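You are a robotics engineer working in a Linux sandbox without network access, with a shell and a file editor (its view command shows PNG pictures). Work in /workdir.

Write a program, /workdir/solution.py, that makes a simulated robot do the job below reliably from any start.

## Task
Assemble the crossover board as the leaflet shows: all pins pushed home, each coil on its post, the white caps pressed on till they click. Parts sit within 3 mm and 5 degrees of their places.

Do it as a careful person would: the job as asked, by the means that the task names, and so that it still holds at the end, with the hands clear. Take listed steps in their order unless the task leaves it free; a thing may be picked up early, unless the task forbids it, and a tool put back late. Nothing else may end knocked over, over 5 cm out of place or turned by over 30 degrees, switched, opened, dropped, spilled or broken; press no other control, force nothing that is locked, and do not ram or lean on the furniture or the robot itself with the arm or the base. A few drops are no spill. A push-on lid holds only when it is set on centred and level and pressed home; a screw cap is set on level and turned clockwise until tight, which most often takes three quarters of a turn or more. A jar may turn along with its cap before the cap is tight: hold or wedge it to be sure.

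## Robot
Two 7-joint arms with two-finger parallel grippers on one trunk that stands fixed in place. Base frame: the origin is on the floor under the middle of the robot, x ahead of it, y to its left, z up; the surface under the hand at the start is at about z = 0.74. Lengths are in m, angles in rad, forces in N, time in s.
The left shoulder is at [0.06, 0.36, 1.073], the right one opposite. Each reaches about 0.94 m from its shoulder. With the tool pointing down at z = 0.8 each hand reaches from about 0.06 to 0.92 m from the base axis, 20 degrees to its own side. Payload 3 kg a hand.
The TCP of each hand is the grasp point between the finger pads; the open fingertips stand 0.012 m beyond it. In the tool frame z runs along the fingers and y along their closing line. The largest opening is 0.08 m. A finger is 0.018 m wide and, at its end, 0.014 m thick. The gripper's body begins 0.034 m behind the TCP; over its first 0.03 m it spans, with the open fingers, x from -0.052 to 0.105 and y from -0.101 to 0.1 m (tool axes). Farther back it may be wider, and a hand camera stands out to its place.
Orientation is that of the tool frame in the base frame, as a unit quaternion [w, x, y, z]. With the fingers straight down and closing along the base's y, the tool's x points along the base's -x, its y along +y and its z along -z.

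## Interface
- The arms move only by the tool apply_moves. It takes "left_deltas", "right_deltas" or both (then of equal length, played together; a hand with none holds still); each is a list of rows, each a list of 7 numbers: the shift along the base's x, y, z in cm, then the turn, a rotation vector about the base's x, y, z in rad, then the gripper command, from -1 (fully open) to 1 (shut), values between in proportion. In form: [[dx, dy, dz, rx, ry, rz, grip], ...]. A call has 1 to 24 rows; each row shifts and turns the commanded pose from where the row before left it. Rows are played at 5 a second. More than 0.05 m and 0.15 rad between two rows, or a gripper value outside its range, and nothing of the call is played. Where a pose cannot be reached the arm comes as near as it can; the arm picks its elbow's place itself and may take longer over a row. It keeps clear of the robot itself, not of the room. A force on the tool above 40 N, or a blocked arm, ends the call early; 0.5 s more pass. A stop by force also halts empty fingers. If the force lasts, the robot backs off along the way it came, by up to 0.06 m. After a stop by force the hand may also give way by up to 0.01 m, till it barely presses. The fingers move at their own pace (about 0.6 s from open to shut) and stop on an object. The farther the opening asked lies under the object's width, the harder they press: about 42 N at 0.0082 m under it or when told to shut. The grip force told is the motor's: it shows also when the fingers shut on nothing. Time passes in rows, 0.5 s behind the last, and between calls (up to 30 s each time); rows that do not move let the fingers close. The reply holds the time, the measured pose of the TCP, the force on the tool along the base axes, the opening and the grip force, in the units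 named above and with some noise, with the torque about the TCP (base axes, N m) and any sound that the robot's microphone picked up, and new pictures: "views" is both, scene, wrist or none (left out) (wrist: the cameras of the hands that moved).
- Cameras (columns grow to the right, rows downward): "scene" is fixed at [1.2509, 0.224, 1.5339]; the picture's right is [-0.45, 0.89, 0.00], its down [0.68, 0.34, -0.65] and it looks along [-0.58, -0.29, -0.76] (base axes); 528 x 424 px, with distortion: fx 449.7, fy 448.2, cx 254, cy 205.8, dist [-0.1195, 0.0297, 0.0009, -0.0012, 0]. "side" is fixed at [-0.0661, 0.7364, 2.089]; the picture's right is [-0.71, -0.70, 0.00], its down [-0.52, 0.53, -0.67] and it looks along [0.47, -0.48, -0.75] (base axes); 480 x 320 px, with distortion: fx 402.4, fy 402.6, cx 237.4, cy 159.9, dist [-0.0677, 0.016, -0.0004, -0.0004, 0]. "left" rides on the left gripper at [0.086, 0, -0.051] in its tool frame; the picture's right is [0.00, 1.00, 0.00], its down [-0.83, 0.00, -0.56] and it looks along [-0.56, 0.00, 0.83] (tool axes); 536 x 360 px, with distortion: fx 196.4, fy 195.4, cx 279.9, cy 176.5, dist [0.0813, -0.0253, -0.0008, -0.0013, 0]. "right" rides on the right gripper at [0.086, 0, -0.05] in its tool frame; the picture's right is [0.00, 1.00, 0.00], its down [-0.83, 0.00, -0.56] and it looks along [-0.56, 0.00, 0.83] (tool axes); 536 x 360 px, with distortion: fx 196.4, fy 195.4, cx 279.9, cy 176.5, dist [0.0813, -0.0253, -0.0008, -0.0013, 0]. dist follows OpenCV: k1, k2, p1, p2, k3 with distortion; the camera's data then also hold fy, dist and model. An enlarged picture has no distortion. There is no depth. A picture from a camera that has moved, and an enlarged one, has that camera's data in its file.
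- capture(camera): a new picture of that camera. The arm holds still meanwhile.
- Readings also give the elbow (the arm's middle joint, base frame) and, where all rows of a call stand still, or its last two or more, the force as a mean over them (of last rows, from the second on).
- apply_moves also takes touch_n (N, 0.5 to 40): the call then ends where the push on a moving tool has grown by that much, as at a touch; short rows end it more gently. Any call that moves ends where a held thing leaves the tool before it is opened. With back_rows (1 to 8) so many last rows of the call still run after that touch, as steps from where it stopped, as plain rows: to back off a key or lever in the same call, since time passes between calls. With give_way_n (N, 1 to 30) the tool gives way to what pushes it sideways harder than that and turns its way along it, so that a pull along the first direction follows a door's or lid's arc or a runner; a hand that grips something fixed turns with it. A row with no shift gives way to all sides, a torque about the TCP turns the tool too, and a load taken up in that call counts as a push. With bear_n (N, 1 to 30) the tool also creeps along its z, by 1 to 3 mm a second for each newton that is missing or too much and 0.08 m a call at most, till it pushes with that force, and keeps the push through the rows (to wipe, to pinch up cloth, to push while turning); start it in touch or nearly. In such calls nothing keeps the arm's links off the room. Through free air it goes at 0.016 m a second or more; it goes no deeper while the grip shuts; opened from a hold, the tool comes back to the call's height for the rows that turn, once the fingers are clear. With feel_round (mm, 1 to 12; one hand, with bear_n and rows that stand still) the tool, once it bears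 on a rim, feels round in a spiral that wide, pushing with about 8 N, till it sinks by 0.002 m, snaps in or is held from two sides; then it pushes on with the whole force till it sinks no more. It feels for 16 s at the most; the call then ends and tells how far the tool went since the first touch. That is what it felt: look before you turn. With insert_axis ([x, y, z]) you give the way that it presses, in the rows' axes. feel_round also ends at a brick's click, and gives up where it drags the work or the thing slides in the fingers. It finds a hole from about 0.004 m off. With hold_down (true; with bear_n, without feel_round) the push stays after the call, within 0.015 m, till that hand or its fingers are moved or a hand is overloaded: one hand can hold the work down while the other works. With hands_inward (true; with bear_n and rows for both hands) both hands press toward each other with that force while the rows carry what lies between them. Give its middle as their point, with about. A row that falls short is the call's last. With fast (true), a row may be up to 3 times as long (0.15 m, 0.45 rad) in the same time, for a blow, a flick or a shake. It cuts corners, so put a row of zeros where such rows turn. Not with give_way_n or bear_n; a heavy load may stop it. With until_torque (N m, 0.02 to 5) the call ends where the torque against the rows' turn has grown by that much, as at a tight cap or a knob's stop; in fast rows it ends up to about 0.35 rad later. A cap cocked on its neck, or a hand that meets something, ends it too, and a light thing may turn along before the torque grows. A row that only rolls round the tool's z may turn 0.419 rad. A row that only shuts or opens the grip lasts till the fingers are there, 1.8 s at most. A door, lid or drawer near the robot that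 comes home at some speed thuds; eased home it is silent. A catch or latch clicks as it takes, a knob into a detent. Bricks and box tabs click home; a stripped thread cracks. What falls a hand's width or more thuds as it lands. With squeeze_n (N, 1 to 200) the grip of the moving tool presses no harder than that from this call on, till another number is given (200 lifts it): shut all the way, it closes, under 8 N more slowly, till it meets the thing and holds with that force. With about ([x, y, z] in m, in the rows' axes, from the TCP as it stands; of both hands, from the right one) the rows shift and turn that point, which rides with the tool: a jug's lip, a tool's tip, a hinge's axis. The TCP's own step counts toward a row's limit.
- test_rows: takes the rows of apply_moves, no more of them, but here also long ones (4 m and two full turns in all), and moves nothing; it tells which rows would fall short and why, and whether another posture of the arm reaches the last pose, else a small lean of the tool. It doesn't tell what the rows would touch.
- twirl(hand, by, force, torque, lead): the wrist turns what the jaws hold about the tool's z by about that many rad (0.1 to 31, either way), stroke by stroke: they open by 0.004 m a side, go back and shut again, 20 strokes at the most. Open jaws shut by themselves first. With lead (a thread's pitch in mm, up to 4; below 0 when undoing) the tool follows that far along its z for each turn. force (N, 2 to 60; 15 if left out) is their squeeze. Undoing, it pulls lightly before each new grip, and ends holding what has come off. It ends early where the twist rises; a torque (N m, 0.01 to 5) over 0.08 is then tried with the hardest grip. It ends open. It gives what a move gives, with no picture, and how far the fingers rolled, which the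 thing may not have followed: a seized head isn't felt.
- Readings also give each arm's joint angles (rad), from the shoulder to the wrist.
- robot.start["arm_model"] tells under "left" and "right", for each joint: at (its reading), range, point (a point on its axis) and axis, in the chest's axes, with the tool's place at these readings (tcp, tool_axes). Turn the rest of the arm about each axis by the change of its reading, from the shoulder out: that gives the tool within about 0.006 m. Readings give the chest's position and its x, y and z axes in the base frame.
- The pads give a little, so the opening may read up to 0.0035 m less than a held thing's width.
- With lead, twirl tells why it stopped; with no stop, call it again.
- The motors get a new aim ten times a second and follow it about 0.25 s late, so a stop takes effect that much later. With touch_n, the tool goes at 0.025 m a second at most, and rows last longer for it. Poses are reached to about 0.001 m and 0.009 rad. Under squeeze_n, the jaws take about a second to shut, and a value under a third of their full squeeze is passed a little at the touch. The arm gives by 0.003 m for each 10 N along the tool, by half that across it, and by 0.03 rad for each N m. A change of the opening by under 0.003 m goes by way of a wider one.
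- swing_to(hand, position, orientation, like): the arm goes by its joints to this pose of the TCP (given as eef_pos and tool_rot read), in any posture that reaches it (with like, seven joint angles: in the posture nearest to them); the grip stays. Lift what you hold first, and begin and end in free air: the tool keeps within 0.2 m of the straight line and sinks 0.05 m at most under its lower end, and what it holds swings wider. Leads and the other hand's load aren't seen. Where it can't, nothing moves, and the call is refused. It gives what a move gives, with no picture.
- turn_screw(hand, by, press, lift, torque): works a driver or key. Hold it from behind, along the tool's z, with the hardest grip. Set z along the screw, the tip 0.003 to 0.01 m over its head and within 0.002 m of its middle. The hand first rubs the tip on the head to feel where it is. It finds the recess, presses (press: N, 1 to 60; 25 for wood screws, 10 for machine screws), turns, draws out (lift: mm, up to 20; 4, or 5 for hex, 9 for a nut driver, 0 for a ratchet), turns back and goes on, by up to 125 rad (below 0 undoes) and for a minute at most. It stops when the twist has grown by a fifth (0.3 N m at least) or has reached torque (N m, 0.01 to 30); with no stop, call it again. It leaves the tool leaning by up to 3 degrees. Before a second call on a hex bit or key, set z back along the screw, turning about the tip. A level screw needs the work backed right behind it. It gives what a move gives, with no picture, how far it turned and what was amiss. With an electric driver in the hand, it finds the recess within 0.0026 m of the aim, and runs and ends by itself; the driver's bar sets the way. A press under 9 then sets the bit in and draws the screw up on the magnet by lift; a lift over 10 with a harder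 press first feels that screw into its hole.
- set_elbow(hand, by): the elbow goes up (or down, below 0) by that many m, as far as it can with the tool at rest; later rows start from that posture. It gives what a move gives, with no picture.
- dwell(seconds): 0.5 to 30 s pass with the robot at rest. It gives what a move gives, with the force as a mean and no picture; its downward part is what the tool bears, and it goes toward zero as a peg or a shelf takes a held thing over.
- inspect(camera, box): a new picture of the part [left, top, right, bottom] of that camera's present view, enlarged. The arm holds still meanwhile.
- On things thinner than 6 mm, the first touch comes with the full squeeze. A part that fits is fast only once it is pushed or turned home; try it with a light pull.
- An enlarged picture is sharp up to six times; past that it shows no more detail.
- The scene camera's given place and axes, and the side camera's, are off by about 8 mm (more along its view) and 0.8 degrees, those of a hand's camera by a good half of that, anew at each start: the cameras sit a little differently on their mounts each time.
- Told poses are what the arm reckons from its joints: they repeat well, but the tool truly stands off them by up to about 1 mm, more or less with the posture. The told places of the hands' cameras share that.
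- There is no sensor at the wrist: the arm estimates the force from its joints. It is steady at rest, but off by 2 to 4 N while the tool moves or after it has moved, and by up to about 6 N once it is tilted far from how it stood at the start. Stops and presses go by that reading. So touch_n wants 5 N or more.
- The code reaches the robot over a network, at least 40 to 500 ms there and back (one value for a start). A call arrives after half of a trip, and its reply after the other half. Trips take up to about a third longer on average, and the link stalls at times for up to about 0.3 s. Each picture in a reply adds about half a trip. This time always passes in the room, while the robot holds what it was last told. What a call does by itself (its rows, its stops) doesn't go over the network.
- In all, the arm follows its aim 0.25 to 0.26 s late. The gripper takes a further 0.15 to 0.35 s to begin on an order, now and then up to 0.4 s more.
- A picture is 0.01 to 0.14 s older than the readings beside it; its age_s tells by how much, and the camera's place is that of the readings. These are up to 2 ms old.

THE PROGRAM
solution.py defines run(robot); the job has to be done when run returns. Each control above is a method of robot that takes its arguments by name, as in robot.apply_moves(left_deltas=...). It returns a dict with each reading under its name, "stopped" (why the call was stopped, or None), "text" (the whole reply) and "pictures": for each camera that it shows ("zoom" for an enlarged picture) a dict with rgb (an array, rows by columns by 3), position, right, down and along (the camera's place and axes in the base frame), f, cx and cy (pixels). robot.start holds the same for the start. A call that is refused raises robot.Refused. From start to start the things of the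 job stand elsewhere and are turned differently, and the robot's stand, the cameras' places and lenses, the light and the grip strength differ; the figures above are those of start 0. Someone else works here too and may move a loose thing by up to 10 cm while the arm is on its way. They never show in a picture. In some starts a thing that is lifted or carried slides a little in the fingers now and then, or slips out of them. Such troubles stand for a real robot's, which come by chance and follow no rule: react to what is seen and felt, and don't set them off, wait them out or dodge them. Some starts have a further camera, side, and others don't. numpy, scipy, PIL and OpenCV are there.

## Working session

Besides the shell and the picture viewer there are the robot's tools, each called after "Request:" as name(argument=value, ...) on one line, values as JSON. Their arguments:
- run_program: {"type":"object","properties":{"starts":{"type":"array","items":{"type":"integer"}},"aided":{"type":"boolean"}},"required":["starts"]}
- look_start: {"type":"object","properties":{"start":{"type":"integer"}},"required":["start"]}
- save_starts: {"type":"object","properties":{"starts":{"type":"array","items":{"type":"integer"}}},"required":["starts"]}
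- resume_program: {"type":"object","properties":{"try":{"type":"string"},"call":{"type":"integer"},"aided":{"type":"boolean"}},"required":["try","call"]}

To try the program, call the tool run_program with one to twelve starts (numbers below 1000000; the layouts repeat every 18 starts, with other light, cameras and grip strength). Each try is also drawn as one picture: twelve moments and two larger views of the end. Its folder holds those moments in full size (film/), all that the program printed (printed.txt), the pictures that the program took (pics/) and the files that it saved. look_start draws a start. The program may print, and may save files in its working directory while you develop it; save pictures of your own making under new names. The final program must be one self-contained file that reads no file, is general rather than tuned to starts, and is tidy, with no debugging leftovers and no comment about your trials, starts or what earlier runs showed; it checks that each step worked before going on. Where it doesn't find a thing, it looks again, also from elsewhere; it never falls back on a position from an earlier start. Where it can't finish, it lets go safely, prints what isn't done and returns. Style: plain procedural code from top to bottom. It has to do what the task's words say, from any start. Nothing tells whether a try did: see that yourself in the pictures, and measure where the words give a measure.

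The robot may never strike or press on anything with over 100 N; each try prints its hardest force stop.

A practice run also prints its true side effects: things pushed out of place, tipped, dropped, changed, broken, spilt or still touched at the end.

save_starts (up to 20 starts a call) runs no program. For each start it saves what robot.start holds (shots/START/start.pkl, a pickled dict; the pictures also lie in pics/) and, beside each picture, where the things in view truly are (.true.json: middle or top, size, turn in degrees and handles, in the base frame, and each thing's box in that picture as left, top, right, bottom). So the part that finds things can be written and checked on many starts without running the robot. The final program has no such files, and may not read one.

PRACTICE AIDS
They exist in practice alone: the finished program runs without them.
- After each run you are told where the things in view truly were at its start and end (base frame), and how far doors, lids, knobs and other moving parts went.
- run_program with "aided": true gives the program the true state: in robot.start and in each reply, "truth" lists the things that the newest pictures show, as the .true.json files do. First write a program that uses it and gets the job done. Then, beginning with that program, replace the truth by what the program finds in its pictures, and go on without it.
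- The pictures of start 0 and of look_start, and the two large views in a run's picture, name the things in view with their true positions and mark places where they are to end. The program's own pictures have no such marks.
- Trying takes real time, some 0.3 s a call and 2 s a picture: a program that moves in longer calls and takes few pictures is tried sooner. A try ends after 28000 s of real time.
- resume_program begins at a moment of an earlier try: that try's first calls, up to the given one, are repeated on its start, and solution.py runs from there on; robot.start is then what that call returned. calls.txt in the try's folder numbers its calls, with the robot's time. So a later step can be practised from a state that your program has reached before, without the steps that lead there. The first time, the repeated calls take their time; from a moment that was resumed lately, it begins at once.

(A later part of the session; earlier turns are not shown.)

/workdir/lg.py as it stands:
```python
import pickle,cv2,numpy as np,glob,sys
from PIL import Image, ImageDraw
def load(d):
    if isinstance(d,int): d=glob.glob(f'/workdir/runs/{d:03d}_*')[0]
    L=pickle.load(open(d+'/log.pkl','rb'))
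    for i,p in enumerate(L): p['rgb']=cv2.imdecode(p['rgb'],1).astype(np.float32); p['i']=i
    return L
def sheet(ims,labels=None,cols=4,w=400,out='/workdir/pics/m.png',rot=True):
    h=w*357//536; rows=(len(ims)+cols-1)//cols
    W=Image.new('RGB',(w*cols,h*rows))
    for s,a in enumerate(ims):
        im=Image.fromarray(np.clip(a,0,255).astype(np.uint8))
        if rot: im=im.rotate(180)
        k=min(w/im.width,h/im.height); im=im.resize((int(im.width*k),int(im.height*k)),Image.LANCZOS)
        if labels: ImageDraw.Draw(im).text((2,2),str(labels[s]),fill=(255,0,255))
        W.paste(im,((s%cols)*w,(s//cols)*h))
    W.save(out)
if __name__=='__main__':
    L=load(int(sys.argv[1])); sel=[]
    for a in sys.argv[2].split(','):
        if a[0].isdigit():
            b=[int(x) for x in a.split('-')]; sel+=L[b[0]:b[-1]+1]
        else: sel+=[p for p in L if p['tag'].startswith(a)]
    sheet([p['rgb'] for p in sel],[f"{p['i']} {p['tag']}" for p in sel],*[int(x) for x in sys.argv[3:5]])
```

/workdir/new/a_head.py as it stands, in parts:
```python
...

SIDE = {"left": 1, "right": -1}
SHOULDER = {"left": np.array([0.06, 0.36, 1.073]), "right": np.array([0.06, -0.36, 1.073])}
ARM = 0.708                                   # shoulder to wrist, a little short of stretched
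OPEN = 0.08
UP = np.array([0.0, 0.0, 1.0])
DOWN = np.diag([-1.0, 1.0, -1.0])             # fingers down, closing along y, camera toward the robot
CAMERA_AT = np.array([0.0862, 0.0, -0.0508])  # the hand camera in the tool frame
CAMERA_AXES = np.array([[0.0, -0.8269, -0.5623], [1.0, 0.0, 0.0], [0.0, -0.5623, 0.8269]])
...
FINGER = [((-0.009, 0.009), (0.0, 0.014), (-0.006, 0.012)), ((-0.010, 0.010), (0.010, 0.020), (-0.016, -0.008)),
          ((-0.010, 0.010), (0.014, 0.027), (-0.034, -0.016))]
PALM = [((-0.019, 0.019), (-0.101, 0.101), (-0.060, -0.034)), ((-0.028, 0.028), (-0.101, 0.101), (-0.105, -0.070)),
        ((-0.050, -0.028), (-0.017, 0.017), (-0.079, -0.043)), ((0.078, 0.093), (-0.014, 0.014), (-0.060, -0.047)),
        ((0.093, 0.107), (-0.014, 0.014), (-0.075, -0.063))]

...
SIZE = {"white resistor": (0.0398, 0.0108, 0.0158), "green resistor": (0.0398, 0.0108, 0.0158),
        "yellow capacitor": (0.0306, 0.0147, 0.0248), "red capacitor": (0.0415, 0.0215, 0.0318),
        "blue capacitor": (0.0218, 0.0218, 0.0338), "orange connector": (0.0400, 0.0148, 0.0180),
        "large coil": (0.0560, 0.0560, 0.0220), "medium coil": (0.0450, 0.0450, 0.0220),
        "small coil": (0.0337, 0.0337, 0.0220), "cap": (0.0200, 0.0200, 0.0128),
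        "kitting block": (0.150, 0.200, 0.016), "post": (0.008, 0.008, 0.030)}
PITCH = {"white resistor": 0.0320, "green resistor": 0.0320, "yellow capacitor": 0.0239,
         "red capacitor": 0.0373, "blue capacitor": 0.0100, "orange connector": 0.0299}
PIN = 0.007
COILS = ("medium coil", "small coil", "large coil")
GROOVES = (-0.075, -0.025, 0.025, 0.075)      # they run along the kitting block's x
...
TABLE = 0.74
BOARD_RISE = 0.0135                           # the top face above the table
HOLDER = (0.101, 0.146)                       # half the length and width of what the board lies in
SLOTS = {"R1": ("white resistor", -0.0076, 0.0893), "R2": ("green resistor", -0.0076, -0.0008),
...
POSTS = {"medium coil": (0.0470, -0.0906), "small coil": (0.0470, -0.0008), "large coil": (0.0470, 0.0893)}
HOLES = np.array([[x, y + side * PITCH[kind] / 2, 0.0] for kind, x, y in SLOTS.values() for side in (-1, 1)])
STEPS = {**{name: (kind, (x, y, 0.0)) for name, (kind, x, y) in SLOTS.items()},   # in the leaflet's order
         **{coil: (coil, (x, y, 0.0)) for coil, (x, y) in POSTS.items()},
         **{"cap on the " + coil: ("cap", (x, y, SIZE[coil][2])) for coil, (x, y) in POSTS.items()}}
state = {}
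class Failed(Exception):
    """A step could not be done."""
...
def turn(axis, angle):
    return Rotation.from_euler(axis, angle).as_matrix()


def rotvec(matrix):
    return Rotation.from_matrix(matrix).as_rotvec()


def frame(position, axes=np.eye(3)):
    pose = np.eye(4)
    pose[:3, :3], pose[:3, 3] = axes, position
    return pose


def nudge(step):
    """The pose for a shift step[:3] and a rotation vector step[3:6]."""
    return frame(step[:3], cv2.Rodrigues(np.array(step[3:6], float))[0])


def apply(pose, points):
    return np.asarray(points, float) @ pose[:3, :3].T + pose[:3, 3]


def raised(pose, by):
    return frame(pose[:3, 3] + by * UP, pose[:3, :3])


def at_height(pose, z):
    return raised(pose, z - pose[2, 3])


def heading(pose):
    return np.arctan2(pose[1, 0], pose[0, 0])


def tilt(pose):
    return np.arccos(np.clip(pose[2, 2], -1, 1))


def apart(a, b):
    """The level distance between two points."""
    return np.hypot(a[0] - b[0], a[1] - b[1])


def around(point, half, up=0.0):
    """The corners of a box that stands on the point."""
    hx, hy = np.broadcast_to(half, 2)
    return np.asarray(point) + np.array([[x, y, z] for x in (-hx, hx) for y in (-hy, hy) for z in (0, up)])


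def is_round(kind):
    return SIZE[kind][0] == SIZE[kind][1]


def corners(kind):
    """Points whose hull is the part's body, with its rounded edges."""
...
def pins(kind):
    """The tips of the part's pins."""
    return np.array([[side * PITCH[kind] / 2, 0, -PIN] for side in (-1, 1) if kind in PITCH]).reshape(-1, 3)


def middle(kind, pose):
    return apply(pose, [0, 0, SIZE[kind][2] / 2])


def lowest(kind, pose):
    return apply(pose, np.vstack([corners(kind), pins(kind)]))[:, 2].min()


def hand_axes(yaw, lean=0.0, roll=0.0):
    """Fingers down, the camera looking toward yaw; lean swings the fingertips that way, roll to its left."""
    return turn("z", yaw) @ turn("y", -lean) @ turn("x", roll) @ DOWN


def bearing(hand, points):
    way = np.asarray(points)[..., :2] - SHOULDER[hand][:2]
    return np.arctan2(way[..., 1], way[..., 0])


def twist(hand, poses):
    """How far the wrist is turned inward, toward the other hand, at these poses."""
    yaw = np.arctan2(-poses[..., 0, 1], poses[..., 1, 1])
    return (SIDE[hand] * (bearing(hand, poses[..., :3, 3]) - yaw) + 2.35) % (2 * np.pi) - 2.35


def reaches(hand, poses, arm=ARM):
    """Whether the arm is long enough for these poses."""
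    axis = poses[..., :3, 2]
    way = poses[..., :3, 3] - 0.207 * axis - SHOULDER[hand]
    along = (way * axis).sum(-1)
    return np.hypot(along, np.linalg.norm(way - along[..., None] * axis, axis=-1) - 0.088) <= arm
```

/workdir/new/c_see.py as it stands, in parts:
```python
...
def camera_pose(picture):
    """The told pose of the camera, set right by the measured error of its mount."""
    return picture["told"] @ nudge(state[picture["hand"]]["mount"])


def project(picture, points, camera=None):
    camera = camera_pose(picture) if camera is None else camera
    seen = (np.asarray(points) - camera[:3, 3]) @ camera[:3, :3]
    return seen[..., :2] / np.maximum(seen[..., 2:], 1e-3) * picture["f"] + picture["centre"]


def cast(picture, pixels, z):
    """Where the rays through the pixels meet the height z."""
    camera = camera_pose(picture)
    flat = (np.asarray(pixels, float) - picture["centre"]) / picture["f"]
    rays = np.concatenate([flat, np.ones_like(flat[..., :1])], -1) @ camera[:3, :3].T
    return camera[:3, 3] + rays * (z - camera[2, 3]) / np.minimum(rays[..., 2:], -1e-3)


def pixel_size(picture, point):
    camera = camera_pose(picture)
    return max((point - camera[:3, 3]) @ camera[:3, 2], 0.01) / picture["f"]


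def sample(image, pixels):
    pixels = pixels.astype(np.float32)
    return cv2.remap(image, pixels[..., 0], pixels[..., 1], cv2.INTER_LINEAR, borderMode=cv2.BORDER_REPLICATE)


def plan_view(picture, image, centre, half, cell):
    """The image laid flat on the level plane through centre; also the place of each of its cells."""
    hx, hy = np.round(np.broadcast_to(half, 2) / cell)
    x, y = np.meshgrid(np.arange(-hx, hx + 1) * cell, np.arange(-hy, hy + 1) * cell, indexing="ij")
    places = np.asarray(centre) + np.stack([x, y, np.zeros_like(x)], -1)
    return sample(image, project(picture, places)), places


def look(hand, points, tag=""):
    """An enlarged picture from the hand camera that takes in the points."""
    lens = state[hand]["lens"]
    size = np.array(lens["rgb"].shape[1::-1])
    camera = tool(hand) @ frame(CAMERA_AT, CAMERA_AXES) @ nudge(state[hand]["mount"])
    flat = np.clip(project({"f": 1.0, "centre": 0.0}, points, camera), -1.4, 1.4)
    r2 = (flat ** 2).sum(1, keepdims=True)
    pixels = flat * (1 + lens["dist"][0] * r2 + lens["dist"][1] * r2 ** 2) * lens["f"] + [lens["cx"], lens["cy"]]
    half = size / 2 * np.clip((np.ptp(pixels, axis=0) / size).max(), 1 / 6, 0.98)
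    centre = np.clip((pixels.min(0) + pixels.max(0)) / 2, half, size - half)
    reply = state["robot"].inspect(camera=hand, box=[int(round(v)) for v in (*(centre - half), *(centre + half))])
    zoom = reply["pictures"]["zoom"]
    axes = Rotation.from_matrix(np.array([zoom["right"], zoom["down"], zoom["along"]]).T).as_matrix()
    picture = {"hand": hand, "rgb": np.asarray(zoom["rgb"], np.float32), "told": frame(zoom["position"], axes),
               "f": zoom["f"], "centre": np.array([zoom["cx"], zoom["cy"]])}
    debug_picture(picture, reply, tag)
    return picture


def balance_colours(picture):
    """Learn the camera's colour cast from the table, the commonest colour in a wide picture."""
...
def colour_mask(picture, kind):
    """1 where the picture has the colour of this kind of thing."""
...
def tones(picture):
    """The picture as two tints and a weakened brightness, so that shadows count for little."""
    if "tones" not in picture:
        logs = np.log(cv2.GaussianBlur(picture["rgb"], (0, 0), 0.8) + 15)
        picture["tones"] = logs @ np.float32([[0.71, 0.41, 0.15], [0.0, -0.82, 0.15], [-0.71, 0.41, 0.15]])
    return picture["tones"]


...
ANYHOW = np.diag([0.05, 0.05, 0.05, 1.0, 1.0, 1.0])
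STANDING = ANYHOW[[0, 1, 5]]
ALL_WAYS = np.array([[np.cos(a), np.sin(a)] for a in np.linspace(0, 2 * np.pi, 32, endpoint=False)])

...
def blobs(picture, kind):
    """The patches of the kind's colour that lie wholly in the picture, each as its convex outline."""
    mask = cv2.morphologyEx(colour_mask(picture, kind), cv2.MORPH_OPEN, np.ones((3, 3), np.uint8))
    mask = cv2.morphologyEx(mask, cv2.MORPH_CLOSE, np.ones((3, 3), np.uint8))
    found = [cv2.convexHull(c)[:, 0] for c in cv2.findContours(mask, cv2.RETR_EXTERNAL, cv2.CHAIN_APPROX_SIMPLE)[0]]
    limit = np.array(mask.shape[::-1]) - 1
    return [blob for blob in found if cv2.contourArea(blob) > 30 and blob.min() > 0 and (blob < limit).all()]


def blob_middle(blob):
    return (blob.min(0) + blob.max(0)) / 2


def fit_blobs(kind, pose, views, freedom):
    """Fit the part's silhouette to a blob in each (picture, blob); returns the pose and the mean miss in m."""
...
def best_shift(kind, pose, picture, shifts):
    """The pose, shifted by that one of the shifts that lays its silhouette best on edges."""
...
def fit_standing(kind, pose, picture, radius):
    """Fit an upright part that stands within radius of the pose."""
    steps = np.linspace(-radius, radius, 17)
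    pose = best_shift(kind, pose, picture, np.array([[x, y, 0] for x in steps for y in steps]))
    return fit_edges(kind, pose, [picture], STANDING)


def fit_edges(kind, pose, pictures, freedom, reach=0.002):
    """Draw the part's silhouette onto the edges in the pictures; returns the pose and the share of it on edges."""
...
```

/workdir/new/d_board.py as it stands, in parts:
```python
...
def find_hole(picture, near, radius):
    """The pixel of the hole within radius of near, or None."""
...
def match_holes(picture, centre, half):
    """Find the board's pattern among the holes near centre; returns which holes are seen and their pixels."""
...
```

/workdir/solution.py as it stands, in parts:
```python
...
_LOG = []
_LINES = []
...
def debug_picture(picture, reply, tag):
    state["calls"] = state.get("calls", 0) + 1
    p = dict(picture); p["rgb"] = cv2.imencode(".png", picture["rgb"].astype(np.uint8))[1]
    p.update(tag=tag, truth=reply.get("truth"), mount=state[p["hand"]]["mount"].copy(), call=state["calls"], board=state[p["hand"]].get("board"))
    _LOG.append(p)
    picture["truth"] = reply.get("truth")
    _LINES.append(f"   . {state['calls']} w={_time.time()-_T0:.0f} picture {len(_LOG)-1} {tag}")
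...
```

View /workdir/start0/pics/000_scene.png

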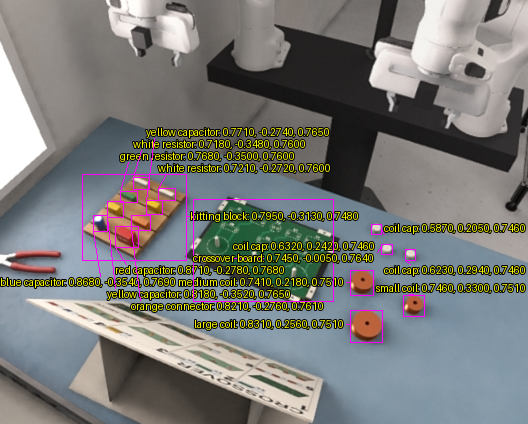

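```bash
cd /workdir && ls; ls shots/3 shots/3/pics; python3 -c "
import json
d=json.load(open('shots/3/pics/'+[f for f in __import__('os').listdir('shots/3/pics') if 'scene' in f and 'true' in f][0]))
for t in (d if isinstance(d,list) else d.get('things',d)): print(t)
" | cut -c1-260
```

```text
cal0.pkl
dev.py
lg.py
mont.py
new
off.py
pics
runs
shots
solution.py
src
start0
t1.py
t10.py
t2.py
t3.py
t4.py
t5.py
t6.py
t7.py
t8.py
t9.py
shots/3:
pics
start.pkl

shots/3/pics:
000_left.json
000_left.png
000_left.true.json
000_right.json
000_right.png
000_right.true.json
000_scene.json
000_scene.png
000_scene.true.json
000_side.json
000_side.png
000_side.true.json
{'name': 'large coil', 'centre': [0.812, 0.211, 0.751], 'size': [0.056, 0.056, 0.022], 'yaw': -79.0, 'tilt': 0, 'foot_top_z': [0.74, 0.762], 'box': [369, 307, 406, 343]}
{'name': 'small coil', 'centre': [0.707, 0.192, 0.751], 'size': [0.034, 0.034, 0.022], 'yaw': -54.0, 'tilt': 0, 'foot_top_z': [0.74, 0.762], 'box': [361, 264, 382, 287]}
{'name': 'medium coil', 'centre': [0.602, 0.15, 0.751], 'size': [0.045, 0.045, 0.022], 'yaw': -108.0, 'tilt': 0, 'foot_top_z': [0.74, 0.762], 'box': [335, 220, 358, 244]}
{'name': 'white resistor', 'centre': [0.652, -0.219, 0.76], 'size': [0.04, 0.011, 0.023], 'yaw': -127.0, 'tilt': 0, 'foot_top_z': [0.749, 0.772], 'box': [148, 221, 166, 238]}
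{'name': 'green resistor', 'centre': [0.646, -0.309, 0.76], 'size': [0.04, 0.011, 0.023], 'yaw': -127.0, 'tilt': 0, 'foot_top_z': [0.749, 0.772], 'box': [105, 215, 122, 232]}
{'name': 'white resistor', 'centre': [0.606, -0.279, 0.76], 'size': [0.04, 0.011, 0.023], 'yaw': -127.0, 'tilt': 0, 'foot_top_z': [0.749, 0.772], 'box': [126, 202, 142, 219]}
{'name': 'red capacitor', 'centre': [0.771, -0.309, 0.768], 'size': [0.042, 0.022, 0.039], 'yaw': -127.0, 'tilt': 0, 'foot_top_z': [0.749, 0.788], 'box': [77, 254, 103, 284]}
{'name': 'yellow capacitor', 'centre': [0.692, -0.249, 0.765], 'size': [0.031, 0.015, 0.032], 'yaw': -127.0, 'tilt': 0, 'foot_top_z': [0.749, 0.781], 'box': [127, 231, 145, 251]}
{'name': 'blue capacitor', 'centre': [0.725, -0.37, 0.769], 'size': [0.022, 0.022, 0.041], 'yaw': -127.0, 'tilt': 0, 'foot_top_z': [0.749, 0.79], 'box': [60, 237, 76, 257]}
{'name': 'yellow capacitor', 'centre': [0.686, -0.34, 0.765], 'size': [0.031, 0.015, 0.032], 'yaw': -127.0, 'tilt': 0, 'foot_top_z': [0.749, 0.781], 'box': [83, 224, 100, 245]}
{'name': 'orange connector', 'centre': [0.731, -0.279, 0.761], 'size': [0.04, 0.015, 0.025], 'yaw': -127.0, 'tilt': 0, 'foot_top_z': [0.749, 0.774], 'box': [104, 247, 125, 268]}
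{'name': 'coil cap', 'centre': [0.724, 0.247, 0.746], 'size': [0.02, 0.02, 0.013], 'yaw': -61.0, 'tilt': 0, 'foot_top_z': [0.74, 0.753], 'box': [396, 280, 408, 293]}
{'name': 'coil cap', 'centre': [0.582, 0.249, 0.746], 'size': [0.02, 0.02, 0.013], 'yaw': -109.0, 'tilt': 0, 'foot_top_z': [0.74, 0.753], 'box': [389, 225, 400, 236]}
{'name': 'coil cap', 'centre': [0.634, 0.273, 0.746], 'size': [0.02, 0.02, 0.013], 'yaw': -83.0, 'tilt': 0, 'foot_top_z': [0.74, 0.753], 'box': [404, 245, 416, 256]}
{'name': 'kitting block', 'centre': [0.689, -0.294, 0.748], 'size': [0.15, 0.2, 0.016], 'yaw': -127.0, 'tilt': 0, 'foot_top_z': [0.74, 0.756], 'box': [49, 200, 181, 301]}
{'name': 'crossover board', 'centre': [0.745, -0.005, 0.764], 'size': [0.26, 0.17, 0.04], 'yaw': -90.0, 'tilt': 0, 'foot_top_z': [0.744, 0.784], 'box': [180, 241, 336, 332]}
```

```bash
cd /workdir && python3 - <<'E'
import lg,glob
ims=[];lab=[]
for d in ['runs/008_start8','runs/008_start12','runs/008_start5']:
    L=lg.load(d)
    for p in L:
        if p['tag']=='overview': ims.append(p['rgb']); lab.append(d[-7:]+p['hand'])
lg.sheet(ims[:6],lab,3,536)
E
cat t7.py t8.py t10.py | head -90; sed -n 1,14p runs/008_start5/trace.txt | cut -c1-220
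```

```text
from off import *
import time
globals().update(loadsrc('new/a_head.py','new/c_see.py'))
def draw(p,kind,pose,im=None,col=(255,0,255)):
    im=p['rgb'].copy() if im is None else im
    for x in rim(p,kind,pose)[1]: cv2.circle(im,(int(round(x[0])),int(round(x[1]))),1,col,-1)
    return im
if __name__=='__main__':
  R={};ims=[];lab=[]
  for d in CAL:
    L=lg.load(d)
    for h in SIDE:
        o=[p for p in L if p['tag']=='overview' and p['hand']==h]
        if o: balance_colours(o[0])
    for p in L:
        if not p['tag'].startswith('near'): continue
        use(p); name=p['tag'][5:]; kind=name.replace('coil cap','cap')
        c=cast(p,np.array([268,178]),0.76)
        t=min([t for t in tr(p) if t['name']==name] or [None],key=lambda t:t and apart(t['centre'],c))
        if t is None or apart(t['centre'],c)>0.02 or t['centre'][2]>0.775: continue
        T=tpose(t); P=moved(kind,T,np.r_[np.random.randn(2)*0.003,0,0,0,np.random.randn()*0.05])
        t0=time.time()
        bs=blobs(p,kind); m=project(p,middle(kind,P))
        bs=[b for b in bs if cv2.pointPolygonTest(b,tuple(m),False)>0]
        if not bs: print('noblob',d,p['i'],name); ims.append(colour_mask(p,kind)[...,None]*p['rgb']); lab.append(name); continue
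        A,miss=fit_blobs(kind,P,[(p,bs[0])],STANDING)
        B,q=fit_edges(kind,A,[p],STANDING)
        t1=time.time()-t0
        e=lambda X:np.r_[(p['tool'][:3,:3].T@(X-T)[:3,3])[:2]*1000,np.degrees((heading(X)-heading(T)+np.pi)%(2*np.pi)-np.pi)*(not is_round(kind))]
        R.setdefault(kind,[]).append(np.r_[e(A),miss*1000,e(B),q,t1])
        if q<0.8 or miss>0.0005: ims.append(draw(p,kind,B,draw(p,kind,A,None,(0,255,255))));lab.append(f"{d[-7:]} {p['i']} {miss*1000:.2f} {q:.2f}")
  np.set_printoptions(precision=2,suppress=True,linewidth=200)
  for k,v in R.items():
    v=np.array(v); print(f"{k:17s}",len(v),'mean',v.mean(0),'\n                     std ',v.std(0),'minq',v[:,7].min().round(2),'maxmiss',v[:,3].max().round(2))
  print(len(ims)); ims and lg.sheet(ims[:12],lab,4,470)
from t7 import *
R={};ims=[];lab=[];D={}
for d in CAL:
    L=lg.load(d)
    for h in SIDE:
        o=[p for p in L if p['tag']=='overview' and p['hand']==h]
        if o: balance_colours(o[0])
    for p in L:
        if not p['tag'].startswith('near'): continue
        use(p); name=p['tag'][5:]; kind=name.replace('coil cap','cap')
        c=cast(p,np.array([268,178]),0.76)
        t=min([t for t in tr(p) if t['name']==name] or [None],key=lambda t:t and apart(t['centre'],c))
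        if t is None or apart(t['centre'],c)>0.02 or t['centre'][2]>0.775 or (kind=='cap' and t['centre'][2]>0.75): continue
        T=tpose(t); T[2,3]+=p['board'][2,3]-0.7533; P=moved(kind,T,np.r_[np.random.uniform(-.004,.004,2),0,0,0,np.random.randn()*0.04])
        t0=time.time()
        B,q=fit_standing(kind,P,p,0.006)
        t1=time.time()-t0
        e=lambda X:np.r_[(p['tool'][:3,:3].T@(X-T)[:3,3])[:2]*1000,np.degrees((heading(X)-heading(T)+np.pi)%(2*np.pi)-np.pi)*(not is_round(kind))]
        # signed edge offsets by side of the picture
        pts,px,n=rim(p,kind,B); st=edge_strength(p,colour_mask(p,kind).astype(np.float32),px,n,7); o=(st.argmax(1)-7)*pixel_size(p,B[:3,3])*1000
        R.setdefault(kind,[]).append(np.r_[e(B),q,t1,np.median(o[np.abs(n[:,0])>0.9]),np.median(o[np.abs(n[:,1])>0.9])])
        if q<0.8: ims.append(draw(p,kind,B));lab.append(f"{d[-7:]} {p['i']} {q:.2f}")
np.set_printoptions(precision=2,suppress=True,linewidth=200)
for k,v in R.items():
    v=np.array(v); print(f"{k:17s}",len(v),'mean',v.mean(0),' std ',v.std(0),'minq',v[:,3].min().round(2))
print(len(ims)); ims and lg.sheet(ims[:8],lab,4,470)
from off import *
import time
globals().update(loadsrc('new/a_head.py','new/c_see.py','new/d_board.py'))
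for d in sorted(glob.glob('runs/00[68]_*')):
    L=lg.load(d); out=[]
    for p in L:
        if p['tag'] in('findboard','cal'):
            use(p,np.zeros(6)); t0=time.time()
            m=match_holes(p,np.array([0.73,0,0.7535]),(0.15,0.22) if p['tag']=='findboard' else (0.09,0.15))
            if m is None: out.append('-'); continue
            c=cast(p,m[1],0.7535)-m[0]-[0.745,-0.005,0.7535]
            out.append(f"{p['tag'][0]}{len(m[0])}({np.abs(c).max()*1000:.0f})")
    print(d[5:],' '.join(out),round(time.time()-t0,2))
   . 1 t=2.0 w=2 r [0.4795, -0.3803, 0.9798] F=[-0.6, 0.8, -0.1] gap=0.08 
   . 2 t=4.7 w=5 l [0.6987, 0.0002, 0.9459] F=[0.0, 1.6, -1.1] gap=0.08 
   . 3 w=6 picture 0 findboard
   . 4 t=7.6 w=9 l [0.7227, 0.0113, 0.8811] F=[-0.5, 0.7, -1.6] gap=0.08 
   . 5 w=11 picture 1 cal
   . 6 t=10.1 w=13 l [0.6658, 0.0327, 0.8754] F=[-1.4, 0.4, -0.9] gap=0.08 
   . 7 w=14 picture 2 cal
   . 8 t=12.5 w=15 l [0.6912, -0.0419, 0.8751] F=[-0.7, 1.2, -0.9] gap=0.08 
   . 9 w=16 picture 3 cal
   . 10 t=15.2 w=19 l [0.7029, -0.0123, 0.8805] F=[0.4, -1.3, -1.5] gap=0.08 
   . 11 w=20 picture 4 cal
   . 12 t=17.8 w=22 l [0.6998, -0.0285, 0.8806] F=[-0.7, 1.6, -0.9] gap=0.08 
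   . 13 w=23 picture 5 cal
   . 14 t=19.9 w=26 l [0.6761, 0.0257, 0.8788] F=[-1.3, -1.2, -0.5] gap=0.08 
```

View /workdir/pics/m.png

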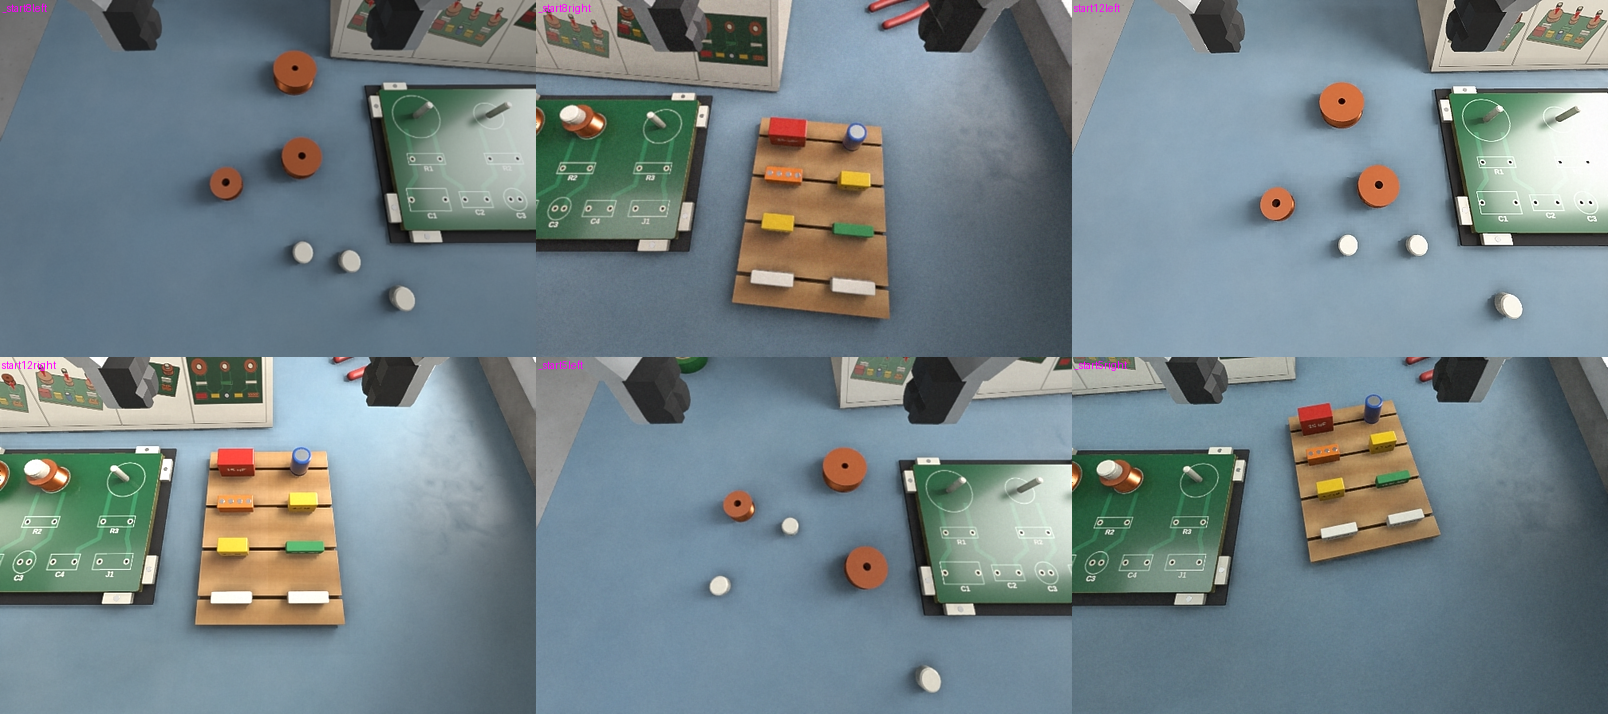

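```bash
cd /workdir && python3 - <<'E'
import re
s=open('new/a_head.py').read()
s=s.replace("""        ((0.093, 0.107), (-0.014, 0.014), (-0.075, -0.063))]""","""        ((0.093, 0.107), (-0.014, 0.014), (-0.075, -0.063)), ((-0.050, 0.050), (-0.050, 0.050), (-0.220, -0.115))]""")
s=s.replace('''HOLDER = (0.101, 0.146)                       # half the length and width of what the board lies in''',
'''BOARD, HOLDER = (0.085, 0.130), (0.101, 0.146)  # half the length and width of the board and of what it lies in''')
s=s.replace('''def lowest(kind, pose):
    return apply(pose, np.vstack([corners(kind), pins(kind)]))[:, 2].min()
''','''def lowest(kind, pose):
    return apply(pose, corners(kind))[:, 2].min()


def within(pose, half, point):
    """Whether the point lies over the rectangle round the pose."""
    return (np.abs(apply(np.linalg.inv(pose), point)[:2]) <= half).all()


def table(hand):
    return state[hand]["board"][2, 3] - BOARD_RISE if "board" in state[hand] else TABLE


def seat(hand, step):
    """The pose that the step's part is to have."""
    return state[hand]["board"] @ frame(STEPS[step][1], turn("z", np.pi / 2))
''')
open('new/a_head.py','w').write(s)

s=open('new/c_see.py').read()
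s=s.replace('def look(hand, points, tag=""):','def look(hand, points):')
s=s.replace('''    reply = state["robot"].inspect(camera=hand, box=[int(round(v)) for v in (*(centre - half), *(centre + half))])
    zoom = reply["pictures"]["zoom"]
''','''    box = [int(round(edge)) for edge in (*(centre - half), *(centre + half))]
    zoom = note(state["robot"].inspect(camera=hand, box=box))["pictures"]["zoom"]
''')
s=s.replace('''    picture = {"hand": hand, "rgb": np.asarray(zoom["rgb"], np.float32), "told": frame(zoom["position"], axes),
               "f": zoom["f"], "centre": np.array([zoom["cx"], zoom["cy"]])}
    debug_picture(picture, reply, tag)
    return picture
''','''    return {"hand": hand, "rgb": np.asarray(zoom["rgb"], np.float32), "told": frame(zoom["position"], axes),
            "f": zoom["f"], "centre": np.array([zoom["cx"], zoom["cy"]])}


def look_from(hand, axes, distance, target, half, up=0.0):
    """Bring the camera to that distance from the target and take a picture of the box round it."""
    travel(hand, viewpoint(hand, axes, distance, target), within=0.01)
    return look(hand, around(target, half, up))
''')
s=s.replace('''    mask = cv2.morphologyEx(colour_mask(picture, kind), cv2.MORPH_OPEN, np.ones((3, 3), np.uint8))
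    mask = cv2.morphologyEx(mask, cv2.MORPH_CLOSE, np.ones((3, 3), np.uint8))
''','''    pixel = pixel_size(picture, cast(picture, np.array(picture["rgb"].shape[1::-1]) / 2, TABLE))
    mask = cv2.morphologyEx(colour_mask(picture, kind), cv2.MORPH_OPEN, disc(max(0.0008 / pixel, 1)))
    mask = cv2.morphologyEx(mask, cv2.MORPH_CLOSE, disc(0.003 / pixel))
''')
s=s.replace('''    return fit_edges(kind, pose, [picture], STANDING)
''','''    return fit_edges(kind, pose, [picture], SLIDING if is_round(kind) and tilt(pose) < 0.1 else STANDING)
''')
s=s.replace('''STANDING = ANYHOW[[0, 1, 5]]
''','''STANDING, SLIDING = ANYHOW[[0, 1, 5]], ANYHOW[[0, 1]]
''')
open('new/c_see.py','w').write(s)
E
cat > new/b_move.py <<'E'


# ---------------------------------------------------------------- room for the hand

CELL, CORNER, CELLS = 0.002, np.array([0.30, -0.70]), (420, 700)  # the map of heights


def disc(radius):
    return cv2.getStructuringElement(cv2.MORPH_ELLIPSE, (2 * int(round(radius)) + 1,) * 2)


def cells(points):
    return np.clip(np.rint((points[..., :2] - CORNER) / CELL).astype(np.int32), 0, np.array(CELLS, np.int32) - 1)


def fixed_things(hand):
    """The posts and the parts that are in place, each as its kind and pose."""
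    if "board" not in state[hand]:
        return []
    return ([("post", state[hand]["board"] @ frame([x, y, 0])) for x, y in POSTS.values()]
            + [(STEPS[step][0], seat(hand, step)) for step in state["done"]])


def heights(hand, margin, without=None):
    """A map of how high the known things stand within margin of each cell."""
    things = fixed_things(hand) + [(thing["kind"], thing["pose"]) for thing in state["loose"] if thing is not without]
    if "block" in state:
        things.append(("kitting block", state["block"]))
    solids = sorted((apply(pose, corners(kind)) for kind, pose in things), key=lambda solid: solid[:, 2].max())
    if "board" in state[hand]:
        solids = [apply(state[hand]["board"], around(z * UP, half)) for z, half in ((0.004, HOLDER), (0, BOARD))] + solids
    ground = np.full(CELLS, table(hand), np.float32)
    for solid in solids:
        cv2.fillConvexPoly(ground, cv2.convexHull(cells(solid)[:, ::-1].copy()), float(solid[:, 2].max()))
    if "leaflet" in state[hand]:
        foot, end = state[hand]["leaflet"]
        x, y = (CORNER[k] + CELL * np.arange(CELLS[k]) for k in (0, 1))
        ground += np.outer(np.clip(2 * (x - foot + 0.006), 0, 0.35), SIDE[hand] * (end - y) > -0.01)
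    return cv2.dilate(ground, disc(margin / CELL))


def hand_points(opening):
    """Points all over the hand's surface, in the tool frame."""
    points = []
    for box in PALM + [(x, side * (np.array(y) + opening / 2), z) for x, y, z in FINGER for side in (-1, 1)]:
        spacing = 0.006 + 0.12 * abs(box[2][1])
        grid = np.stack(np.meshgrid(*[np.linspace(a, b, int(abs(b - a) / spacing) + 2) for a, b in box]), -1)
        grid[1:-1, 1:-1, 1:-1] = np.nan
        points.append(grid[~np.isnan(grid[..., 0])])
    return np.vstack(points)


def headroom(ground, poses, points):
    """For each pose, by how much all the points stay above the ground."""
    room = []
    for first in range(0, len(poses), 200):
        some = poses[first:first + 200]
        placed = points @ some[:, :3, :3].transpose(0, 2, 1) + some[:, None, :3, 3]
        at = cells(placed)
        room.extend((placed[..., 2] - ground[at[..., 0], at[..., 1]]).min(1))
    return np.array(room)


# ---------------------------------------------------------------- moving

def note(reply):
    """Keep the readings of a reply, and whether a part was heard to snap home."""
    for hand in SIDE:
        if hand + "_eef_pos" in reply:
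            w, x, y, z = reply[hand + "_tool_rot"]
            state[hand]["pose"] = frame(reply[hand + "_eef_pos"], Rotation.from_quat([x, y, z, w]).as_matrix())
            state[hand]["gap"] = reply[hand + "_finger_gap"]
    sounds = " ".join(line for line in reply["text"].split("\n") if line.startswith("heard"))
    if "snap" in sounds or "click" in sounds:
        state["snapped"] = True
    return reply


def tool(hand):
    return state[hand]["pose"].copy()


def as_deltas(hand, rows):
    grip = float(np.clip(1 - 2 * state[hand]["opening"] / OPEN, -1, 1))
    return {hand + "_deltas": [[*map(float, 100 * row[:3]), *map(float, row[3:]), grip] for row in rows]}


def play(hand, rows, **options):
    """Play rows of shift and rotation vector; returns whether they ran to their end."""
    for first in range(0, len(rows), 24):
        if note(state["robot"].apply_moves(**as_deltas(hand, rows[first:first + 24]), **options))["stopped"]:
            return False
    return True


def stride(start, end):
    return np.r_[end[:3, 3] - start[:3, 3], rotvec(end[:3, :3] @ start[:3, :3].T)]


def move(hand, *poses, step=0.035, rest=1, **options):
    """Go through the poses in straight lines."""
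    arm = state[hand]
    if np.linalg.norm(rotvec(arm["aim"] @ arm["pose"][:3, :3].T)) > 0.02:
        arm["aim"] = arm["pose"][:3, :3]
    rows = []
    for start, end in zip((frame(arm["pose"][:3, 3], arm["aim"]), *poses), poses):
        row = stride(start, end)
        count = int(max(np.linalg.norm(row[:3]) / step, np.linalg.norm(row[3:]) / 0.12)) + 1
        rows += [row / count] * count
    arm["aim"] = poses[-1][:3, :3]
    return play(hand, rows + [np.zeros(6)] * rest, **options)


def shift(hand, by, step, **options):
    count = int(np.linalg.norm(by) / step) + 1
    return play(hand, [np.r_[by, 0, 0, 0] / count] * count, **options)


def arrive(hand, *poses, within=0.0007, **options):
    """Go through the poses and trim the last one by the readings; returns whether the hand got there."""
    free = move(hand, *poses, **options)
    for trims_left in (3, 2, 1, 0):
        off = (poses[-1] - tool(hand))[:3, 3]
        if not free or not trims_left or not within < np.linalg.norm(off) < 0.01:
            return free and np.linalg.norm(off) < max(within, 0.003)
        free = shift(hand, 0.7 * off, 0.02)


def set_fingers(hand, opening):
    state[hand]["opening"] = min(opening, OPEN)
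    play(hand, [np.zeros(6)] * 4)


def route(hand, start, end):
    """Poses that lead up from start and across to above end, with the hand and its load clear of all things."""
    way, twists = [start, end], twist(hand, np.array([start, end]))
    if np.ptp(twists) > 2.2:
        halfway = (start + end)[:3, 3] / 2
        way.insert(1, frame(halfway, hand_axes(bearing(hand, halfway) - SIDE[hand] * twists.mean())))
    crossing = []
    for a, b in zip(way, way[1:]):
        for row in np.outer(np.linspace(0, 1, 13), stride(a, b)):
            crossing.append(at_height(frame(a[:3, 3] + row[:3], nudge(row)[:3, :3] @ a[:3, :3]), 0.0))
    ground = np.maximum(heights(hand, 0.008), table(hand) + 0.05)
    level = 0.008 - headroom(ground, np.array(crossing), np.vstack([hand_points(OPEN), state[hand]["load"]])).min()
    return [at_height(pose, max(pose[2, 3], level)) for pose in way]


def travel(hand, pose, **options):
    return arrive(hand, *route(hand, tool(hand), pose), pose, **options)


def rise(hand):
    """Go straight up till the hand and its load are above all things."""
    return move(hand, route(hand, tool(hand), tool(hand))[0], step=0.012, rest=0)


def can_follow(hand, poses):
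    rows = [stride(start, end) for start, end in zip([tool(hand)] + poses, poses)]
    try:
        return "every row is in reach" in state["robot"].test_rows(**as_deltas(hand, rows))["text"]
    except state["robot"].Refused:
        return False


def park(hand):
    rest = frame([0.48, 0.38 * SIDE[hand], 0.98], DOWN)
    if np.abs(stride(tool(hand), rest)).max() > 0.02:
        state[hand]["opening"] = OPEN
        travel(hand, rest, within=0.01)


def make_way(hand):
    """Take the other hand out of this one's way."""
    park(OTHER[hand])


def viewpoint(hand, axes, distance, target):
    """A pose within reach that has the target in the camera's view, clear of the fingers."""
    ray = axes @ CAMERA_AXES @ np.array([0.0, -0.16, 0.987])
    pose = frame(np.asarray(target) - distance * ray - axes @ CAMERA_AT, axes)
    while not reaches(hand, pose, ARM - 0.005) and apart(pose[:3, 3], SHOULDER[hand]) > 0.3:
        pose[:3, 3] -= 0.004 * turn("z", bearing(hand, pose[:3, 3]))[:, 0]
    ground = np.maximum(heights(hand, 0.01), table(hand) + 0.05)
    return raised(pose, max(0.008 - headroom(ground, pose[None], hand_points(OPEN))[0], 0))
E
sed -i 's/^SIDE = {"left": 1, "right": -1}$/SIDE = {"left": 1, "right": -1}\nOTHER = {"left": "right", "right": "left"}/' new/a_head.py
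cat >> new/d_board.py <<'E'


def find_board(hand):
    """The board's rough pose."""
    for x, y, yaw in [(0.73, 0.0, 0.0), (0.70, 0.0, -0.6), (0.62, 0.12, 0.0), (0.62, -0.12, 0.0), (0.78, 0.1, -0.3)]:
        centre = np.array([x, y * SIDE[hand], TABLE + BOARD_RISE])
        picture = look_from(hand, hand_axes(yaw * SIDE[hand]), 0.27, centre, (0.10, 0.17))
        match = match_holes(picture, centre, (0.15, 0.22))
        if match:
            holes, seen = match[0], cast(picture, match[1], centre[2])
            axes = turn("z", np.angle(np.vdot((holes - holes.mean(0)) @ [1, 1j, 0], seen @ [1, 1j, 0])))
            return frame(seen.mean(0) - axes @ holes.mean(0), axes)
    raise Failed("the board was not found")


def solve_mount(hand, board, views):
    """Solve for the camera's mount and the board's pose from views of (picture, holes, pixels)."""
    def misses(x):
        pose = frame(x[6:9], turn("z", x[9]))
        return np.concatenate([(project(picture, apply(pose, holes), picture["told"] @ nudge(x)) - pixels).ravel()
                               for picture, holes, pixels in views])
    guess = np.r_[state[hand]["mount"], board[:3, 3], heading(board)]
    fit = least_squares(misses, guess, loss="soft_l1", f_scale=0.5, x_scale=0.001)
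    state[hand]["mount"] = fit.x[:6]
    debug("mount", hand, [len(v[1]) for v in views], np.round(fit.x * 1000, 2), np.median(np.abs(fit.fun)).round(2))
    return frame(fit.x[6:9], turn("z", fit.x[9])), np.median(np.abs(fit.fun))


def calibrate(hand, board):
    """Look at the holes from several sides, to learn how the camera sits and where this arm finds the board."""
    centre, views = apply(board, HOLES.mean(0)), []
    for yaw, lean, roll in [(-30, -12, 0), (0, 15, 15), (0, 0, -20), (45, -12, 0), (90, -12, 0), (90, 12, -10),
                            (60, -20, 10), (20, -20, 0), (-45, 0, 10), (0, -5, 0)]:
        axes = hand_axes(*np.radians([-yaw * SIDE[hand], lean, -roll * SIDE[hand]]))
        picture = look_from(hand, board[:3, :3] @ axes, 0.20, centre, (0.04, 0.125))
        match = match_holes(picture, centre, (0.09, 0.15))
        views += [(picture, *match)] if match else []
        if len(views) == 6:
            break
    if len(views) < 4:
        raise Failed(f"the {hand} camera did not see enough of the board's holes")
    board, miss = solve_mount(hand, board, views)
    for k, (picture, holes, pixels) in enumerate(views):
        finer = [find_hole(picture, hole, 0.002) for hole in apply(board, holes)]
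        views[k] = picture, holes, np.array([old if new is None else new for old, new in zip(pixels, finer)])
    state[hand]["board"], miss = solve_mount(hand, board, views)
    if miss > 1.0:
        raise Failed(f"the {hand} camera's views of the board do not agree")
E
cat > new/e_find.py <<'E'


# ---------------------------------------------------------------- finding the loose parts

def needed(kind):
    return sum(STEPS[step][0] == kind for step in STEPS if step not in state["done"])


def on_block(point):
    return "block" in state and within(state["block"], np.array(SIZE["kitting block"][:2]) / 2, point)


def block_top(hand):
    return table(hand) + SIZE["kitting block"][2]


def in_groove(point):
    across = apply(np.linalg.inv(state["block"]), point)[1] if on_block(point) else np.inf
    return np.abs(across - np.array(GROOVES)).min() < 0.004


def stood(position, yaw):
    """An upright pose with that yaw or its opposite, whichever is nearer to the way the board's slots run."""
    return frame(position, turn("z", yaw % np.pi))


def spot_block(picture):
    hand, kind = picture["hand"], "kitting block"
    for blob in sorted(blobs(picture, kind), key=cv2.contourArea)[-1:]:
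        place = cast(picture, blob_middle(blob), table(hand))
        fits = [fit_blobs(kind, stood(place, yaw), [(picture, blob)], STANDING) for yaw in (0.0, 0.8, 1.6, 2.4)]
        pose, miss = min(fits, key=lambda fit: fit[1])
        debug("block", np.round(pose[:2, 3], 4), np.degrees(heading(pose)).round(1), round(miss * 1000, 1))
        if miss < 0.004:
            pose, _ = fit_edges(kind, pose, [picture], STANDING, 0.004)
            state["block"] = stood(pose[:3, 3], heading(pose))


def spot_leaflet(picture, centre, half):
    """Note where the leaflet's foot is and how far it reaches to this hand's side."""
    hand = picture["hand"]
    white, places = plan_view(picture, colour_mask(picture, "cap"), centre, half, CELL)
    white[places[..., 0] < state[hand]["board"][0, 3] + HOLDER[0] + 0.005] = 0
    for operation, radius in ((cv2.MORPH_OPEN, 0.002), (cv2.MORPH_CLOSE, 0.008), (cv2.MORPH_OPEN, 0.014)):
        white = cv2.morphologyEx(white, operation, disc(radius / CELL))
    if white.any():
        x, y, _ = places[white > 0].T
        state[hand]["leaflet"] = x.min(), SIDE[hand] * (SIDE[hand] * y[x < x.min() + 0.03]).max()
        debug("leaflet", hand, np.round(state[hand]["leaflet"], 3))


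def could_be(picture, kind, blob):
    """Whether the blob is about as large as the part could look."""
    size = np.array(cv2.minAreaRect(blob)[1]) * pixel_size(picture, cast(picture, blob_middle(blob), TABLE + 0.02))
    return size.min() > 0.6 * min(SIZE[kind]) and 0.55 * max(SIZE[kind]) < size.max() < max(SIZE[kind]) + 0.07


def covered(picture, blob, things):
    """Whether the blob's middle lies on one of the things, each a kind and a pose."""
    outlines = (cv2.convexHull(project(picture, apply(pose, corners(kind))).astype(np.float32)) for kind, pose in things)
    return any(cv2.pointPolygonTest(outline, tuple(blob_middle(blob)), True) > -2 for outline in outlines)


def sight(picture, kind, blob):
    """Take the blob for an upright part; returns the thing, with how sure that is."""
    hand, height = picture["hand"], SIZE[kind][2]
    ground = block_top(hand) if on_block(cast(picture, blob_middle(blob), block_top(hand) + height / 2)) else table(hand)
    place = cast(picture, blob_middle(blob), ground + height / 2) - height / 2 * UP
    pose = stood(place, heading(state["block"]) if "block" in state else np.pi / 2)
    pose, miss = fit_blobs(kind, pose, [(picture, blob)], SLIDING)
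    fitted, share = fit_edges(kind, pose, [picture], SLIDING if is_round(kind) else STANDING, 0.003)
    steady = in_groove(fitted[:3, 3]) if kind in PITCH else not within(state[hand]["board"], HOLDER, place)
    sure = share if steady and miss < 0.0025 and share > 0.6 else 0.0
    return {"kind": kind, "pose": fitted if sure else pose, "sure": sure, "blob": blob, "miss": miss}


def take_stock(picture, centre, half):
    """Renew what is known of the loose things round centre; returns those that are in the picture."""
    hand = picture["hand"]
    foot, end = state[hand].get("leaflet", (np.inf, 0.0))
    known, things, sights = fixed_things(hand), [], []
    for kind in filter(needed, SIZE):
        sights += [sight(picture, kind, blob) for blob in blobs(picture, kind)
                   if could_be(picture, kind, blob) and not covered(picture, blob, known)]
    state["loose"] = [thing for thing in state["loose"] if not within(frame(centre), half, thing["pose"][:3, 3])]
    for thing in sorted(sights, key=lambda thing: (-thing["sure"], thing["miss"])):
        kind, place = thing["kind"], thing["pose"][:3, 3]
        found = sum(other["kind"] == kind and other["sure"] > 0 for other in state["loose"] + things)
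        clutter = place[0] > foot and SIDE[hand] * (end - place[1]) > -0.03
        if (thing["sure"] or found < needed(kind)) and within(frame(centre), half, place) and not clutter \
                and not covered(picture, thing["blob"], known):
            things.append(thing)
            known += [(kind, thing["pose"])] if thing["sure"] else []
    state["loose"] += things
    debug_things(picture, things)
    return things


def survey(hand):
    """Look down on this hand's side of the table."""
    centre, half = np.array([0.73, 0.28 * SIDE[hand], table(hand)]), (0.24, 0.19)
    make_way(hand)
    picture = look_from(hand, hand_axes(-SIDE[hand] * np.pi / 2, -0.42), 0.33, centre, half)
    if "gain" not in state[hand]:
        balance_colours(picture)
        spot_leaflet(picture, centre, half)
    spot_block(picture)
    return take_stock(picture, centre, half)


def scout(hand, place):
    """Look down on the table round the place."""
    centre = np.array([place[0], place[1], table(hand)])
    make_way(hand)
    picture = look_from(hand, hand_axes(bearing(hand, centre), -0.3), 0.27, centre, 0.13)
    if "block" not in state:
        spot_block(picture)
    return take_stock(picture, centre, 0.13)


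def mark_contrast(picture, kind, pose):
    """How plainly the picture shows the part's underside (its pins, or a cap's hollow) where the pose has it."""
    view = camera_pose(picture)[:3, 3] - pose[:3, 3]
    facing = -view @ pose[:3, 2] / np.linalg.norm(view)
    if facing < (0.25 if kind == "cap" else -0.3):
        return None
    if kind == "cap":
        marks, aside = apply(pose, [[0.0, 0.0, 0.0]]), 0.0075
    else:
        marks, aside = apply(pose, np.vstack([pins(kind) * [1, 1, share] for share in (0.55, 0.7, 0.85)])), 0.0022
    across = np.cross(view, pose[:3, 2])
    across *= aside / np.linalg.norm(across)
    shade = sample(tones(picture), project(picture, marks[:, None] + np.outer([-1, 0, 1], across)))
    return np.linalg.norm(shade[:, [0, 2]] - shade[:, 1:2], axis=2).min(1).mean()


def right_way_round(kind, pose, pictures):
    """Of the poses with the same silhouette, the one that has the part's underside where it is seen."""
    flipped = pose @ frame(SIZE[kind][2] * UP, turn("x", np.pi))
    ends = sorted([pose, flipped], key=tilt)
    if kind in COILS:
        return ends[0]
    rolls = np.radians(np.arange(0, 180, 4)) if is_round(kind) and kind in PITCH else [0.0]
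    trials = [end @ frame(np.zeros(3), turn("z", roll)) for end in ends for roll in rolls]
    seen = [[c for c in (mark_contrast(picture, kind, trial) for picture in pictures) if c is not None] for trial in trials]
    scores = [np.mean(contrasts) if contrasts else 0.05 for contrasts in seen]
    debug("ends", kind, np.round([max(scores[:len(rolls)]), max(scores[len(rolls):])], 3), np.round([tilt(e) for e in ends], 2))
    return trials[int(np.argmax(scores))]


def examine(hand, thing):
    """Look at the thing closely from three sides to learn how it lies; returns whether it is that kind of part."""
    kind, centre = thing["kind"], middle(thing["kind"], thing["pose"])
    pictures, views = [], []
    for swing in (0.3, -0.9, 1.5):
        axes = hand_axes(bearing(hand, centre) - SIDE[hand] * swing, 0.1)
        picture = look_from(hand, axes, 0.14, centre - 0.02 * UP, max(SIZE[kind]) / 2 + 0.02, 0.04)
        pictures.append(picture)
        near = [blob for blob in blobs(picture, kind)
                if could_be(picture, kind, blob) and not covered(picture, blob, fixed_things(hand))]
        if near:
            views.append((picture, min(near, key=lambda blob: apart(blob_middle(blob), project(picture, centre)))))
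    if len(views) < 2:
        return False
    fits = []
    for tip in (turn("x", 0.0), turn("x", np.pi / 2), turn("y", np.pi / 2)):
        for yaw in np.radians([0, 45, 90, 135]):
            guess = frame(centre, turn("z", yaw) @ tip) @ frame(-SIZE[kind][2] / 2 * UP)
            fits.append(fit_blobs(kind, guess, views, ANYHOW))
    fits = [fit_edges(kind, pose, pictures, ANYHOW) for pose, _ in sorted(fits, key=lambda fit: fit[1])[:4]]
    pose, share = max(fits, key=lambda fit: fit[1])
    pose = right_way_round(kind, pose, pictures)
    if tilt(pose) < 0.1:
        yaw = heading(state["block"]) if is_round(kind) and on_block(centre) else heading(pose)
        pose = stood(middle(kind, pose) - SIZE[kind][2] / 2 * UP, yaw)
    debug_examined(pictures, kind, pose, share)
    if share > 0.55:
        thing.update(pose=pose, sure=share)
    return share > 0.55


def find(kind, last_seen):
    """A loose part of this kind: near where it was last seen, else on its own side, else anywhere in reach."""
    own = "right" if kind in PITCH else "left"
    searches = [(own, None), (own, (0.72, 0.0)), (OTHER[own], None), (own, (0.58, 0.0)), (OTHER[own], (0.72, 0.0))]
    searches += [(hand, (x, y * SIDE[hand])) for hand in (own, OTHER[own]) for x in (0.62, 0.84) for y in (0.2, 0.42)]
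    if last_seen is not None:
        searches.insert(0, (own if last_seen[1] * SIDE[own] > -0.06 else OTHER[own], last_seen))
    for hand, place in searches:
        things = [thing for thing in (survey(hand) if place is None else scout(hand, place)) if thing["kind"] == kind]
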